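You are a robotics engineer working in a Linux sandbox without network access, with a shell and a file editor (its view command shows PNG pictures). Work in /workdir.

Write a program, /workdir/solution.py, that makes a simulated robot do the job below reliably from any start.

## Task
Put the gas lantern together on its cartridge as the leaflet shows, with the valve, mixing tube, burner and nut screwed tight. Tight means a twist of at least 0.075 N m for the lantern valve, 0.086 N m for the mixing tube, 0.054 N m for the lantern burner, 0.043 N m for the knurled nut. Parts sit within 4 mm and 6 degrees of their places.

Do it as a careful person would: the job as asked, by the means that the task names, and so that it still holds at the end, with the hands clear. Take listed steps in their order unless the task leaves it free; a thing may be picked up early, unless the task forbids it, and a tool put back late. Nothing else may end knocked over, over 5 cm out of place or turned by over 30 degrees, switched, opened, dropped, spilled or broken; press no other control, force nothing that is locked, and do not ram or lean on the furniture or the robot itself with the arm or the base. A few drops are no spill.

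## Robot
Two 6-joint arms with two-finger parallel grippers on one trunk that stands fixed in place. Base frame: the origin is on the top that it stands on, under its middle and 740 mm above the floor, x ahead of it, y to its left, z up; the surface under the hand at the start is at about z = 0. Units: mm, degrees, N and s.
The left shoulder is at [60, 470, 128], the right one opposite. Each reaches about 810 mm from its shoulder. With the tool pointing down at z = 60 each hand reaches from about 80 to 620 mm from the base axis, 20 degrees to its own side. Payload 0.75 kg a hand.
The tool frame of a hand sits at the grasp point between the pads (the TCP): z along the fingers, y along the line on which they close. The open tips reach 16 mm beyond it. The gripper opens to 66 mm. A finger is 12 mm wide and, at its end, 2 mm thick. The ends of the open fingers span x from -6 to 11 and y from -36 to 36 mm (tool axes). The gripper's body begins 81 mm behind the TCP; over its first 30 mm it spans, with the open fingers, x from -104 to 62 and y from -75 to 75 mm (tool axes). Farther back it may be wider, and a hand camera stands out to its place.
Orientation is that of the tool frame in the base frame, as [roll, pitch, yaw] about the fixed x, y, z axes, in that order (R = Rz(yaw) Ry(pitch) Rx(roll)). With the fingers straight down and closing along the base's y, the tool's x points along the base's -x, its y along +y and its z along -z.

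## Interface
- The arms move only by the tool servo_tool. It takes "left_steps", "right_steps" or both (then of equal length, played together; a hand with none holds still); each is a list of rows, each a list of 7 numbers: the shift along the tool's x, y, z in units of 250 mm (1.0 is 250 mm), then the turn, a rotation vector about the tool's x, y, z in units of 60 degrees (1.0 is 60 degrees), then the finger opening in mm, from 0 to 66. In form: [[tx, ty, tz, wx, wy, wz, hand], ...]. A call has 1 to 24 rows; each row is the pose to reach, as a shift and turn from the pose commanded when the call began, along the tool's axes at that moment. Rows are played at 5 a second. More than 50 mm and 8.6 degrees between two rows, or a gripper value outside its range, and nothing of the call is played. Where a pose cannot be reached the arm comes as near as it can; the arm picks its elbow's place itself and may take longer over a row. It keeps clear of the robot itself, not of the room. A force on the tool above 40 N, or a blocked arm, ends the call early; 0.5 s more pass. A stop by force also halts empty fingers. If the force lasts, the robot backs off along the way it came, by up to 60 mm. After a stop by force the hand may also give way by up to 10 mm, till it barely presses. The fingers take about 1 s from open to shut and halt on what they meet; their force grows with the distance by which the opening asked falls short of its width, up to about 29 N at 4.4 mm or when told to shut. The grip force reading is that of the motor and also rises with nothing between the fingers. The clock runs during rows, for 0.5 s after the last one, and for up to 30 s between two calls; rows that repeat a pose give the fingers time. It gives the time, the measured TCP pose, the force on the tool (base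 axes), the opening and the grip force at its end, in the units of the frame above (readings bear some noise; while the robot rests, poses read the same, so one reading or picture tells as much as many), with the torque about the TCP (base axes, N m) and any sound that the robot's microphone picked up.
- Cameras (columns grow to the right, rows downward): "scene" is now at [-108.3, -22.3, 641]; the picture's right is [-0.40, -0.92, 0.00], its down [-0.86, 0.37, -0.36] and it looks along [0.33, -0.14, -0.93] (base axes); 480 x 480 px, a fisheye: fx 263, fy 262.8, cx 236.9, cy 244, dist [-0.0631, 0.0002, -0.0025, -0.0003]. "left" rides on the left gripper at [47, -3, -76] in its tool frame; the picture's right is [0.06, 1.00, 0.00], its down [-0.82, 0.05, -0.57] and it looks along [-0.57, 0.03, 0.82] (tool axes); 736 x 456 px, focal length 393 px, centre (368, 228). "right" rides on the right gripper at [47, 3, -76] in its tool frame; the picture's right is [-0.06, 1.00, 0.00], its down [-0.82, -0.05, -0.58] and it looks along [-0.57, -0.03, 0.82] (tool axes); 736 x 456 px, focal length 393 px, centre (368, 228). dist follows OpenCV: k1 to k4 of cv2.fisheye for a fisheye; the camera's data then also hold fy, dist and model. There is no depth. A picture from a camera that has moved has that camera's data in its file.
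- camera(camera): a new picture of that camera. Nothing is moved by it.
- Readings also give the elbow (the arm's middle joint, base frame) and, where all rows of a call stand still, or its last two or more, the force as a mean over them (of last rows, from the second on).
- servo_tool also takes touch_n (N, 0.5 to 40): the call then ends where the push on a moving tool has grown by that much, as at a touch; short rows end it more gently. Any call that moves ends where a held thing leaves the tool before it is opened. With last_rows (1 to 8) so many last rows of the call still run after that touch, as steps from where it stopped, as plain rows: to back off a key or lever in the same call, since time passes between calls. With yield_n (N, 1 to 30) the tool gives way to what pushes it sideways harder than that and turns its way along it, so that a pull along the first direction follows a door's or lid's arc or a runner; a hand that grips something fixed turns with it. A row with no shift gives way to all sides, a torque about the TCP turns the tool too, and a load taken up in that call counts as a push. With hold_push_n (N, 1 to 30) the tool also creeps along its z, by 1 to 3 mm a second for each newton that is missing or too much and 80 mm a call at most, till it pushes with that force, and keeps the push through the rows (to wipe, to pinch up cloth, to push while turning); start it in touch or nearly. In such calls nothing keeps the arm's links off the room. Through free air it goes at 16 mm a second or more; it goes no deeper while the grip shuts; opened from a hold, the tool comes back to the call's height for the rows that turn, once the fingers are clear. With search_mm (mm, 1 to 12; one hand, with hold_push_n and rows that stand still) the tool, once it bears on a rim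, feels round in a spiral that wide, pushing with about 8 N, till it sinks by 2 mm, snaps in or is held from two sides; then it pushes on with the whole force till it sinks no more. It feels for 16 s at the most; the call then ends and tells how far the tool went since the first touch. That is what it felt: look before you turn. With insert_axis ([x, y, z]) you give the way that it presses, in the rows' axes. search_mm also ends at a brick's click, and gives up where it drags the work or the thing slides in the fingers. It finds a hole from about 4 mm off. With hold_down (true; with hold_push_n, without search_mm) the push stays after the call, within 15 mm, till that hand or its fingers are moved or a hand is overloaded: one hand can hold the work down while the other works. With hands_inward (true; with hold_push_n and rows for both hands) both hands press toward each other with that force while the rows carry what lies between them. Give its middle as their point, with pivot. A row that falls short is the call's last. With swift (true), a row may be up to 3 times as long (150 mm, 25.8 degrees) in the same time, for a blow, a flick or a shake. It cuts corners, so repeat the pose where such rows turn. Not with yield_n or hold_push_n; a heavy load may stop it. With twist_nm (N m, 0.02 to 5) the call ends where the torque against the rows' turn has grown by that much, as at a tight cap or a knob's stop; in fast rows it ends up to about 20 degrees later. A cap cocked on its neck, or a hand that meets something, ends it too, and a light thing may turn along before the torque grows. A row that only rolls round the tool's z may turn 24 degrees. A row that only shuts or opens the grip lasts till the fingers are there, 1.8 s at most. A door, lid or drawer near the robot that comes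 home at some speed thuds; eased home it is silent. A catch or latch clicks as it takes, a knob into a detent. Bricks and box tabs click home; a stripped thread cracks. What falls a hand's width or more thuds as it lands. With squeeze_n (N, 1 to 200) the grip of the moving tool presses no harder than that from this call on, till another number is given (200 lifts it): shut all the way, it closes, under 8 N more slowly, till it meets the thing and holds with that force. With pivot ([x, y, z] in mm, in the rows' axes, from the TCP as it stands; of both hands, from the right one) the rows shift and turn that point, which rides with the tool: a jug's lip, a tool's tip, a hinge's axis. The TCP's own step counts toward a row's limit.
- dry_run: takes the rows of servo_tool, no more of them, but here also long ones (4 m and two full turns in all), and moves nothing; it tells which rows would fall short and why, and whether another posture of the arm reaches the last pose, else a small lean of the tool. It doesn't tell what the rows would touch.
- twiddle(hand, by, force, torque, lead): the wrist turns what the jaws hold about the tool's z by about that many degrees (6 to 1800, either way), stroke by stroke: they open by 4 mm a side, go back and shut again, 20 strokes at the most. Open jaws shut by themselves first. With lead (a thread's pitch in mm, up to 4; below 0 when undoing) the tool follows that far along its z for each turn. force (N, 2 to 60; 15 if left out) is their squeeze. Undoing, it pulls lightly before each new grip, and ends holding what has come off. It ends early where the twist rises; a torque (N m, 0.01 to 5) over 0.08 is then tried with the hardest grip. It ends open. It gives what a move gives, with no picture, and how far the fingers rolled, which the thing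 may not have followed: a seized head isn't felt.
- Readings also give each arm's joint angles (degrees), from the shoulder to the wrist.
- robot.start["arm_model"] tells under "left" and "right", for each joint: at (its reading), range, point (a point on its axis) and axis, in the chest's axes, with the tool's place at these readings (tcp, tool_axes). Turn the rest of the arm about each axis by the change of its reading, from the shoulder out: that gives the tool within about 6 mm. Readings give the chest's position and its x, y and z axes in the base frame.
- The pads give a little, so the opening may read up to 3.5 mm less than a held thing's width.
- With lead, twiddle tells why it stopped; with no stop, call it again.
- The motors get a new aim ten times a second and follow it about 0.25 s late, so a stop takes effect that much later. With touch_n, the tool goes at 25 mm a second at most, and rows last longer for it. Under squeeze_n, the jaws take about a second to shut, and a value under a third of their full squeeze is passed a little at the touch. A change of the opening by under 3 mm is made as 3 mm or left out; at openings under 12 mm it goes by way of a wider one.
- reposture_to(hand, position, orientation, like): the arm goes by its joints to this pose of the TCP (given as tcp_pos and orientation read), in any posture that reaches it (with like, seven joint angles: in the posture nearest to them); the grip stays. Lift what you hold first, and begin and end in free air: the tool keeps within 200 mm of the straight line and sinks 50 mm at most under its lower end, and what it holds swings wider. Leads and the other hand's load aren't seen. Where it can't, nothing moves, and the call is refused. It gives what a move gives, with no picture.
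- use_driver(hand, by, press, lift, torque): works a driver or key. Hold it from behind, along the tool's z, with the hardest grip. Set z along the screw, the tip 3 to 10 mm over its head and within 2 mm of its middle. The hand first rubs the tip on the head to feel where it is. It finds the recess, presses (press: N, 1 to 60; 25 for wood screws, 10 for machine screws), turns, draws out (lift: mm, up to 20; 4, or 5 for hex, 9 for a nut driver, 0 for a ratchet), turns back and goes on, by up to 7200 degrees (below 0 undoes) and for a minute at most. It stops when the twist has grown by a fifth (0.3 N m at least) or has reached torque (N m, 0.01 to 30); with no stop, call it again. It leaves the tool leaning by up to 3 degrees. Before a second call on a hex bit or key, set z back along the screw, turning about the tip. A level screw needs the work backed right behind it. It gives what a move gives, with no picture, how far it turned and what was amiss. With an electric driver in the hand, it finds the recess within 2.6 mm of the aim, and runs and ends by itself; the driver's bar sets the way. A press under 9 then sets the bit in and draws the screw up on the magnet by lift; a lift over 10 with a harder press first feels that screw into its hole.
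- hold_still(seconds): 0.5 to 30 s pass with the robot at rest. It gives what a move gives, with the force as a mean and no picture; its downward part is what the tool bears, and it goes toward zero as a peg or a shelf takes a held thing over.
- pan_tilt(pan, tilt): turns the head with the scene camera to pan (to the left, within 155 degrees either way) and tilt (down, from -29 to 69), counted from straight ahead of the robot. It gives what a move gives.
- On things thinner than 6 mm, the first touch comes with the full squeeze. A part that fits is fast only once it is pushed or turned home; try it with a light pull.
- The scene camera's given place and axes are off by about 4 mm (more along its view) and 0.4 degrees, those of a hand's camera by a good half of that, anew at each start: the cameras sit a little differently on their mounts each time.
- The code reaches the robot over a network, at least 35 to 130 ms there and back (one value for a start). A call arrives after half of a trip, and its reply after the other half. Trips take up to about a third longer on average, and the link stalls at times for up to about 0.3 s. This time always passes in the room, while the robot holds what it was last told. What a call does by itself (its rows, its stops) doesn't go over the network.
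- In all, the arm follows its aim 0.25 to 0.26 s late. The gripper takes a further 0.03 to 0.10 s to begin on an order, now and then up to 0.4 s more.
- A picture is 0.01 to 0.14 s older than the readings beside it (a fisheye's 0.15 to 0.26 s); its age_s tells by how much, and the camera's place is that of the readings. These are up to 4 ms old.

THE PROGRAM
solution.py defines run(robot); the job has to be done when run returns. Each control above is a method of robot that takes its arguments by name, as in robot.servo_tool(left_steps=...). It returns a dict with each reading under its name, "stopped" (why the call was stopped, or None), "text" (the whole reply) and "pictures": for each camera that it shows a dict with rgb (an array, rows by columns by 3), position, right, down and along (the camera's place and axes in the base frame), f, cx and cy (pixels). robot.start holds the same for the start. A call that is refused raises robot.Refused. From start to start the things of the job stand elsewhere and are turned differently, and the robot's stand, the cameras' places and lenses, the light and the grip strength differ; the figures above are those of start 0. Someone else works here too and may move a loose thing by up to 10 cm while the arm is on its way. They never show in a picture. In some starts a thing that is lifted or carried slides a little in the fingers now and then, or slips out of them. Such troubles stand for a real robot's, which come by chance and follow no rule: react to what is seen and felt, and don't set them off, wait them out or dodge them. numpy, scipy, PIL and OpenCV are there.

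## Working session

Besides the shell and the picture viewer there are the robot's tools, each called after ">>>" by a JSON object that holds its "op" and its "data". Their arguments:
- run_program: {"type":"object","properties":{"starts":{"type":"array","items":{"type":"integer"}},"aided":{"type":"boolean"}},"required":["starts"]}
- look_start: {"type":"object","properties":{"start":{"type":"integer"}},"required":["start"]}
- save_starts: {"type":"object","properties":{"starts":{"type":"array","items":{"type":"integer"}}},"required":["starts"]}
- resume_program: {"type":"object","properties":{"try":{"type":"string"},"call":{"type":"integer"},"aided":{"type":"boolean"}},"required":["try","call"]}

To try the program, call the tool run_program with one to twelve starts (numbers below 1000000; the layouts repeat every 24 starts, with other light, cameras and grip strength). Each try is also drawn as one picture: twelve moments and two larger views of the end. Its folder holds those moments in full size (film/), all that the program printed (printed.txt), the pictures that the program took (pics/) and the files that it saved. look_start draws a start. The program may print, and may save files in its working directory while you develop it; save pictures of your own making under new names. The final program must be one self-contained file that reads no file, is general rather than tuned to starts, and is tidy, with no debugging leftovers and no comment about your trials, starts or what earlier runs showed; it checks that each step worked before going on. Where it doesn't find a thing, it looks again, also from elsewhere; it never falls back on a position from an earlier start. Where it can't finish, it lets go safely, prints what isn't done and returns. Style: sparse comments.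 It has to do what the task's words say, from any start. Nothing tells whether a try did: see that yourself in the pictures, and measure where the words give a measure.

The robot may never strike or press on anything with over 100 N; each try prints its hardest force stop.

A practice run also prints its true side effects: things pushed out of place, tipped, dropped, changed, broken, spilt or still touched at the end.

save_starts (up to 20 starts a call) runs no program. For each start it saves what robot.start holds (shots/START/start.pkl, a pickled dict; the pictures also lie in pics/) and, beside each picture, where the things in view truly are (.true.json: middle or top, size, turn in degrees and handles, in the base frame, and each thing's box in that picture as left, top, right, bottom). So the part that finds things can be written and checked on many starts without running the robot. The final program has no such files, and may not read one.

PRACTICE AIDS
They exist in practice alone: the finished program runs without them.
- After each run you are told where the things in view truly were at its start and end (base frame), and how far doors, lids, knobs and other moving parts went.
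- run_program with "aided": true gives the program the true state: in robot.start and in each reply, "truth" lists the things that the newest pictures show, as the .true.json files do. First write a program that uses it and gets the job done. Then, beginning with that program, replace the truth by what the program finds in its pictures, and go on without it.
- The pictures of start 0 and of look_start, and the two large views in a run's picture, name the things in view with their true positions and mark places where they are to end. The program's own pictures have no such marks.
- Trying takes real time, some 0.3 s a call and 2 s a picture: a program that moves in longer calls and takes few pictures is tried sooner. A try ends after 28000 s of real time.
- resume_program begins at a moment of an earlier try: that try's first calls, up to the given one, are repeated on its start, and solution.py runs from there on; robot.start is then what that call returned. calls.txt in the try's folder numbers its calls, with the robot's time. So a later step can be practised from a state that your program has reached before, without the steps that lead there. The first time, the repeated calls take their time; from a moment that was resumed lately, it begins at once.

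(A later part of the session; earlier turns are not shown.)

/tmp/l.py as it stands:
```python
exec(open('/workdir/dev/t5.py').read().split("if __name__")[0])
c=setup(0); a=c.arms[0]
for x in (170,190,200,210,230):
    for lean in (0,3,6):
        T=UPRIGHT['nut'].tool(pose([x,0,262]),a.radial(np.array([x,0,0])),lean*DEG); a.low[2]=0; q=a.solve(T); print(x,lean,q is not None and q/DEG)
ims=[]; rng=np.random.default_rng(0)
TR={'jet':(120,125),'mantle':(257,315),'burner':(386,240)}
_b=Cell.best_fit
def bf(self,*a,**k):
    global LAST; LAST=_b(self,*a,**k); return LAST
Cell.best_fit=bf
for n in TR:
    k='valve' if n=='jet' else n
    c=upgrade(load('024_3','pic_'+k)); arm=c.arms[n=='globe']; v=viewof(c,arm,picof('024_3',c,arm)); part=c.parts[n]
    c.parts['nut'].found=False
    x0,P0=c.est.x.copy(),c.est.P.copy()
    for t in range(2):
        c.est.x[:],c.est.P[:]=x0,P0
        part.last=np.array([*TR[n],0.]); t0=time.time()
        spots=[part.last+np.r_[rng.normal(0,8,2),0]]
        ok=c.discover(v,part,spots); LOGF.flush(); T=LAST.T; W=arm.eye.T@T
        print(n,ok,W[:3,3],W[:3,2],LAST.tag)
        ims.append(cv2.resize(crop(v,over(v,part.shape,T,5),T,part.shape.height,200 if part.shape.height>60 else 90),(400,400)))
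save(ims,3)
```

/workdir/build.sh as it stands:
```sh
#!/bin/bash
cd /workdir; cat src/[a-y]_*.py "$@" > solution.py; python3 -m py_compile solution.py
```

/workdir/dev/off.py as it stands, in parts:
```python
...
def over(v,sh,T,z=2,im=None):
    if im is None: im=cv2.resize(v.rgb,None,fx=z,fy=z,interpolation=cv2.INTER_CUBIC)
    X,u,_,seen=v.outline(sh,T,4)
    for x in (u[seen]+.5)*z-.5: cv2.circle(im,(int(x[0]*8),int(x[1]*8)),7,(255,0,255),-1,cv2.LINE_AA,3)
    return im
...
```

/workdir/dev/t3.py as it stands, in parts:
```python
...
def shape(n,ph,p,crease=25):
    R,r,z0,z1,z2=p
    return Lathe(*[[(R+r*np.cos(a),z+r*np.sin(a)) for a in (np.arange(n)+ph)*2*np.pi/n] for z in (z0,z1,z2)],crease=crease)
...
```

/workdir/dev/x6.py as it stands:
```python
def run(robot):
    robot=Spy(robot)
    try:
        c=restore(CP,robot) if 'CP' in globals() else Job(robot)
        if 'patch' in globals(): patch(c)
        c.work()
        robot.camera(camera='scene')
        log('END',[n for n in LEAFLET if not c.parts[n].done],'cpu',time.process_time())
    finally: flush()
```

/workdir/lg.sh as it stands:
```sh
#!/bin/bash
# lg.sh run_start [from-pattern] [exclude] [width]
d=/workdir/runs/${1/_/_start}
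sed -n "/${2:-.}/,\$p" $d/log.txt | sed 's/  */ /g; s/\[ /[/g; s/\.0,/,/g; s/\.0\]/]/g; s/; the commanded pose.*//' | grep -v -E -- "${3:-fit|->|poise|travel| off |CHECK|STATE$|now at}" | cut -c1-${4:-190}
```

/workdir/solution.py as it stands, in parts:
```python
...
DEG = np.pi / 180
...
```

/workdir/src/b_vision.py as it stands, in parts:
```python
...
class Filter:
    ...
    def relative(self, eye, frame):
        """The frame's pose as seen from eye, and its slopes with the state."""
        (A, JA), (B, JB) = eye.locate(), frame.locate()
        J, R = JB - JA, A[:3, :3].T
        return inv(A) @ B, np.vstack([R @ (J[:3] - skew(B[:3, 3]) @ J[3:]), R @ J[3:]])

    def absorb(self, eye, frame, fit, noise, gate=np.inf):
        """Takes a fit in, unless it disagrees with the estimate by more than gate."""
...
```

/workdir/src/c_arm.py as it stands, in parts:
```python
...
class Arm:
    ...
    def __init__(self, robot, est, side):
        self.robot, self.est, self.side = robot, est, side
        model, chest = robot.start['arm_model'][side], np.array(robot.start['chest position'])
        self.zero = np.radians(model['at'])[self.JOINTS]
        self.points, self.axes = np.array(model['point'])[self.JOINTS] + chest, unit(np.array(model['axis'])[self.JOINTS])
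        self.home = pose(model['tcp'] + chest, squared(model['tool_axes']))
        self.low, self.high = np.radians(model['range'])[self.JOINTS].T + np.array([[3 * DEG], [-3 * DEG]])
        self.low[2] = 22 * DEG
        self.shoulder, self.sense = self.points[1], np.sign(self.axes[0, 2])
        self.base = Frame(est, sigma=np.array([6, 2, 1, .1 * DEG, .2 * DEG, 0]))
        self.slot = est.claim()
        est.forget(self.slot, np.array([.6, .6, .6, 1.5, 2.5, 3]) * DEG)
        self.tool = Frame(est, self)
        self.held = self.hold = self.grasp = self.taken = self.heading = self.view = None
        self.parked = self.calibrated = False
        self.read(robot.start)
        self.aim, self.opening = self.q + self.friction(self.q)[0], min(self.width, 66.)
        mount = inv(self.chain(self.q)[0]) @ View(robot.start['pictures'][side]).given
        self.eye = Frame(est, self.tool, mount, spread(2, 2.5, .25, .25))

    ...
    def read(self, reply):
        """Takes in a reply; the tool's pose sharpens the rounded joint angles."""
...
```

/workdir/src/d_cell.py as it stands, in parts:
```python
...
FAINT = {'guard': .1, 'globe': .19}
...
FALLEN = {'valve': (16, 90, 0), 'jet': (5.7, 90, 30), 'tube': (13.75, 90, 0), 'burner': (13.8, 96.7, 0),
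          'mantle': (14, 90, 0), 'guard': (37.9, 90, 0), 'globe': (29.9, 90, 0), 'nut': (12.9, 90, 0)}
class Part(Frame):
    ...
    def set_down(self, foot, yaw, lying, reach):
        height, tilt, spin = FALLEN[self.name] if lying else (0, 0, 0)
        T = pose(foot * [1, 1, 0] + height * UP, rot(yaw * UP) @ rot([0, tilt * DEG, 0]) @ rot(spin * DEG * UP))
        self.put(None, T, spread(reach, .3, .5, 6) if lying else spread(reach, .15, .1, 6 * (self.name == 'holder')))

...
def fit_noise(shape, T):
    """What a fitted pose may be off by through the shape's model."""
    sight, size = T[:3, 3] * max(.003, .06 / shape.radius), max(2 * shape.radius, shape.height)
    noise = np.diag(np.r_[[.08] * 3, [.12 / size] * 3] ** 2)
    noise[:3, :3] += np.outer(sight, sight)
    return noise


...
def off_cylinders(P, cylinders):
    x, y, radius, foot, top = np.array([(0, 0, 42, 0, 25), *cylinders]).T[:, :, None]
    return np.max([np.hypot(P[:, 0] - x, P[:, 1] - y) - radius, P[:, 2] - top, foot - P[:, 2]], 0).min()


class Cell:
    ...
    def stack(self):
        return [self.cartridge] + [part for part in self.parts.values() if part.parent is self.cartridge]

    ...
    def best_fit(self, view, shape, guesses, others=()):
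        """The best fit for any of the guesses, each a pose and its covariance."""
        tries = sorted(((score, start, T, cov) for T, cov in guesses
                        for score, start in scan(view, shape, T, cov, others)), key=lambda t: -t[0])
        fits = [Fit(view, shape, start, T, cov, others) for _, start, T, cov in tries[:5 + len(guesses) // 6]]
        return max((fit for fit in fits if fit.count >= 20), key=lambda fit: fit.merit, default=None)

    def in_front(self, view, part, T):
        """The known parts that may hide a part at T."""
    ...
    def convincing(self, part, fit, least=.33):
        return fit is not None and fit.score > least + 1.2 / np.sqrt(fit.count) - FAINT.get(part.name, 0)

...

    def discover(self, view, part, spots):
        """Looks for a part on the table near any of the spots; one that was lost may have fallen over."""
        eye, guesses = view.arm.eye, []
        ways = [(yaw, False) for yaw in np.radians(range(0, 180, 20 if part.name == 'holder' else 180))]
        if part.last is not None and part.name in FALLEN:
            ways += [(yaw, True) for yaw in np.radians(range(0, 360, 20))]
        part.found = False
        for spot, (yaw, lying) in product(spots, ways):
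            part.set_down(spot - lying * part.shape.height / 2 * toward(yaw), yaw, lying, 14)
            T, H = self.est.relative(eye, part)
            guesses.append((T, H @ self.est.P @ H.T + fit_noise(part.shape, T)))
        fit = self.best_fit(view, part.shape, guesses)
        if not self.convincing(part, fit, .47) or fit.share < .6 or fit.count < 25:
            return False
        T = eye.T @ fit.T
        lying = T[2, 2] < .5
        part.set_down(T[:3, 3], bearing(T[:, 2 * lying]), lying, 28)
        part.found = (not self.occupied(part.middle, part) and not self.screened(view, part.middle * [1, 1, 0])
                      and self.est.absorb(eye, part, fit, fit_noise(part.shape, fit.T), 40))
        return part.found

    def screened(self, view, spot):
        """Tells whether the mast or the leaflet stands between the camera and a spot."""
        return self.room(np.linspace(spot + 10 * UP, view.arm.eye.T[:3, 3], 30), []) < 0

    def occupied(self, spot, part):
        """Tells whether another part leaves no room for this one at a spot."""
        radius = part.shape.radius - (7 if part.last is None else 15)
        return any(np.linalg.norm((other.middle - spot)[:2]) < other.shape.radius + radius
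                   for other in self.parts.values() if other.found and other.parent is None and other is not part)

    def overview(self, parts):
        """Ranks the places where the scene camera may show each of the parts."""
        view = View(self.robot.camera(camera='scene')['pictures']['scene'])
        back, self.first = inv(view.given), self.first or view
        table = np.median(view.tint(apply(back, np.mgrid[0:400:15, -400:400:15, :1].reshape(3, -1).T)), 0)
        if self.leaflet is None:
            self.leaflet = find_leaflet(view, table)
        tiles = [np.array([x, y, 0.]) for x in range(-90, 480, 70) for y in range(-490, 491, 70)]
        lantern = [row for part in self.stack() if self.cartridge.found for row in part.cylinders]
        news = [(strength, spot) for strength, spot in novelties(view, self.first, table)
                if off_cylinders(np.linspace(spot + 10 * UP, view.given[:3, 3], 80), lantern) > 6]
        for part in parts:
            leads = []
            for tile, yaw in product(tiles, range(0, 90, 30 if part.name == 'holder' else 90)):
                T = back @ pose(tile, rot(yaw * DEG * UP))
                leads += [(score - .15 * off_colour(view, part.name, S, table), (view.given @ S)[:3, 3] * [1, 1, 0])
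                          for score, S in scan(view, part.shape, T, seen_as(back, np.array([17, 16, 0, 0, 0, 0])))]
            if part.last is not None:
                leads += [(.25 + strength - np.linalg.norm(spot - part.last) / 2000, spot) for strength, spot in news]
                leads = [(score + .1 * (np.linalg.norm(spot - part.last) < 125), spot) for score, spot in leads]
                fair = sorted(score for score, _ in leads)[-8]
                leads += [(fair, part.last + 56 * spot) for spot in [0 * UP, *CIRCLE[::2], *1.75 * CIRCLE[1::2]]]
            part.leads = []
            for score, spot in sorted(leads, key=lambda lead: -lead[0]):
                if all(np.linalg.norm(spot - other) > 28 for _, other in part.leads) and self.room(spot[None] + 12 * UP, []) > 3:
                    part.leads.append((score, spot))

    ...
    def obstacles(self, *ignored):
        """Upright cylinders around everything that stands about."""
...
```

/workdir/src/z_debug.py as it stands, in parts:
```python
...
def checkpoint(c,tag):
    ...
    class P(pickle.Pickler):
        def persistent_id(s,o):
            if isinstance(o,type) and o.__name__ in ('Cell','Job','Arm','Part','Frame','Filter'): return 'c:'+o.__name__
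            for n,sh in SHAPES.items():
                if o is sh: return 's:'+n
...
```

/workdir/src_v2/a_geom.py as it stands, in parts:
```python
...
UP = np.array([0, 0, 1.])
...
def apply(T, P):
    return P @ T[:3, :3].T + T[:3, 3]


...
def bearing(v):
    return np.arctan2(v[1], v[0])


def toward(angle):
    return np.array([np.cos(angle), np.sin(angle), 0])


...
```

View /tmp/m.jpg

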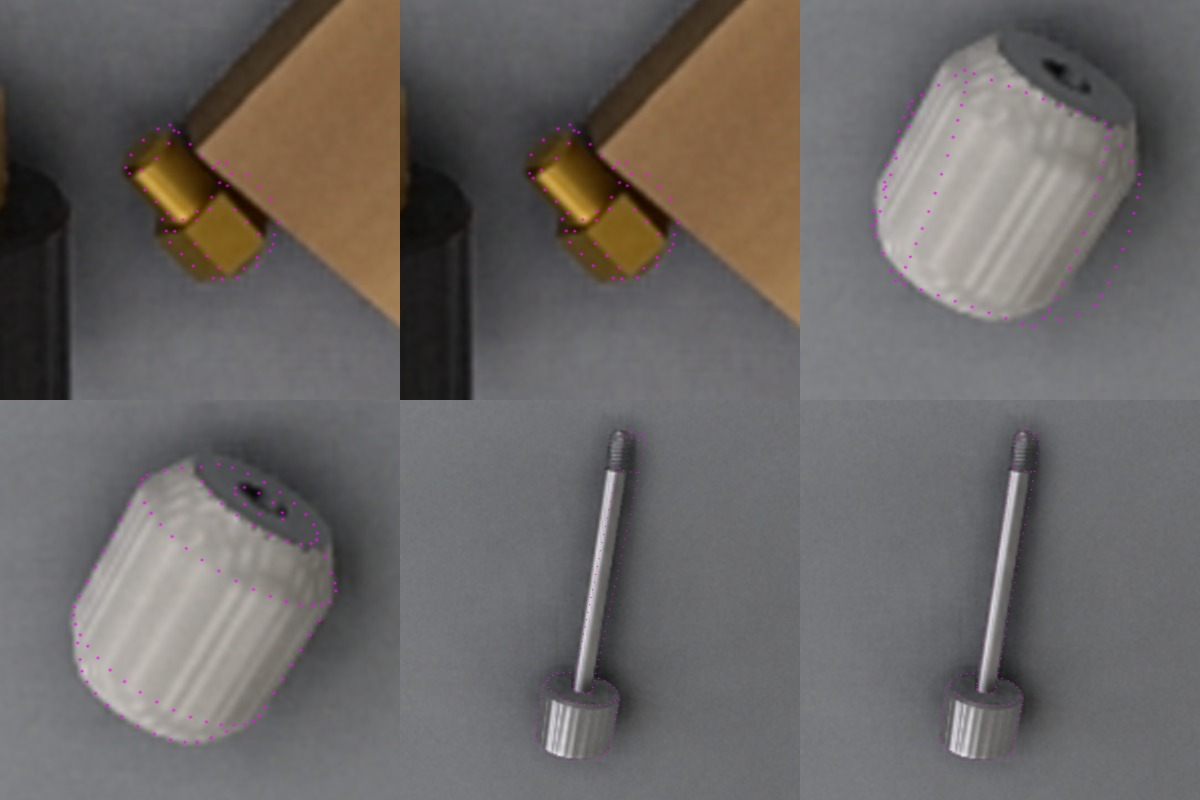

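```bash
cd /workdir; cat > dev/ed.py <<'E'
def edit(f,*pairs):
    f='/workdir/src/'+f; s=open(f).read()
    for a,b in pairs:
        assert s.count(a)==1,(f,a,s.count(a))
        s=s.replace(a,b)
    open(f,'w').write(s)
def between(f,a,b,new):
    f='/workdir/src/'+f; s=open(f).read(); i=s.index(a); j=s.index(b,i)
    open(f,'w').write(s[:i]+new+s[j:])
E
python3 - <<'E'
exec(open('/workdir/dev/ed.py').read())
between('d_cell.py','    def discover(','    def screened(','''    def discover(self, view, part, spots):
        """Looks for a part on the table near any of the spots; one that was lost may have fallen over."""
        eye, half = view.arm.eye, part.shape.height / 2

        def guess(spot, yaw, lying, reach):
            part.set_down(spot - lying * half * toward(yaw), yaw, lying, reach)
            T, H = self.est.relative(eye, part)
            return T, H @ self.est.P @ H.T + fit_noise(part.shape, T)

        def place(fit):
            T = eye.T @ fit.T
            return apply(T, half * UP), bearing(T[:, 2 if T[2, 2] < .5 else 0]), T[2, 2] < .5

        ways = [(yaw, False) for yaw in np.radians(range(0, 180, 20 if part.name == 'holder' else 180))]
        if part.last is not None and part.name in FALLEN:
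            ways += [(yaw, True) for yaw in np.radians(range(0, 360, 15))]
        part.found = False
        fit = self.best_fit(view, part.shape, [guess(spot, *way, 14) for spot, way in product(spots, ways)])
        if fit and part.last is not None:
            spot, yaw, lying = place(fit)
            turns = np.radians([0, 5, -5, 180, 175, 185] if lying else [0])
            fit = self.best_fit(view, part.shape, [guess(spot, yaw + turn, lying, 2) for turn in turns],
                                self.in_front(view, part, fit.T))
        if not self.convincing(part, fit, .47 if part.last is None else .42) or fit.share < .6 or fit.count < 25:
            return False
        guess(*place(fit), 28)
        part.found = (not self.occupied(part.middle, part) and not self.screened(view, part.middle * [1, 1, 0])
                      and self.est.absorb(eye, part, fit, fit_noise(part.shape, fit.T), 40))
        return part.found

''')
edit('d_cell.py',("tries[:5 + len(guesses) // 6]","tries[:5 + len(guesses) // 2]"),
("""                if off_cylinders(np.linspace(spot + 10 * UP, view.given[:3, 3], 80), lantern) > 6]""",
"""                if off_cylinders(np.linspace(spot + 10 * UP, view.given[:3, 3], 80), lantern + self.obstacles(*self.parts.values())) > 6]"""))
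edit('d_cell.py',("""        lantern = [row for part in self.stack() if self.cartridge.found for row in part.cylinders]
""","""        screens = self.obstacles(*(part for part in self.parts.values() if part not in self.stack() or not self.cartridge.found))
"""),("lantern + self.obstacles(*self.parts.values())","screens"))
E
sed -i 's/^for x in (170.*/for x in ():/; s/for t in range(2):/for t in range(4):/; s/^        ims.append/        if t<2: ims.append/; s/rng.normal(0,8,2),0\]\]/rng.normal(0,10,2),0]]+[part.last+70*toward(a) for a in rng.uniform(0,6.3,2)]/' /tmp/l.py; time python3 /tmp/l.py
```

```text
jet False [108.2  121.53   5.9 ] [ 0.75 -0.66 -0.  ] jet score 0.53 n 46 share 1.00 d 232 (0.1s)
jet False [66.13 94.15  5.72] [-1.  -0.1 -0. ] jet score 0.43 n 24 share 1.00 d 240 (0.0s)
jet False [107.83 121.26   5.96] [ 0.77 -0.63 -0.  ] jet score 0.57 n 44 share 1.00 d 232 (0.1s)
jet False [108.17 121.48   5.85] [ 0.76 -0.65 -0.  ] jet score 0.57 n 45 share 1.00 d 233 (0.1s)
mantle False [266.06 302.71  14.  ] [-0.43  0.9  -0.  ] mantle score 0.53 n 114 share 1.00 d 234 (0.1s)
mantle False [266.05 302.71  14.01] [-0.43  0.9  -0.  ] mantle score 0.53 n 114 share 1.00 d 234 (0.1s)
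mantle True [266.06 302.7   13.97] [-0.43  0.9  -0.  ] mantle score 0.53 n 114 share 1.00 d 234 (0.1s)
mantle True [266.06 302.7   13.96] [-0.43  0.9  -0.  ] mantle score 0.53 n 114 share 1.00 d 234 (0.1s)
burner False [423.91 210.29  12.9 ] [-0.74  0.66 -0.12] burner score 0.48 n 155 share 1.00 d 250 (0.2s)
burner False [423.91 210.3   12.9 ] [-0.74  0.66 -0.12] burner score 0.48 n 155 share 1.00 d 250 (0.2s)
burner False [423.93 210.3   12.9 ] [-0.74  0.66 -0.12] burner score 0.49 n 154 share 1.00 d 250 (0.2s)
burner False [423.91 210.29  12.9 ] [-0.74  0.66 -0.12] burner score 0.48 n 155 share 1.00 d 250 (0.2s)
real	0m35.072s
user	1m6.742s
sys	0m0.197s
```

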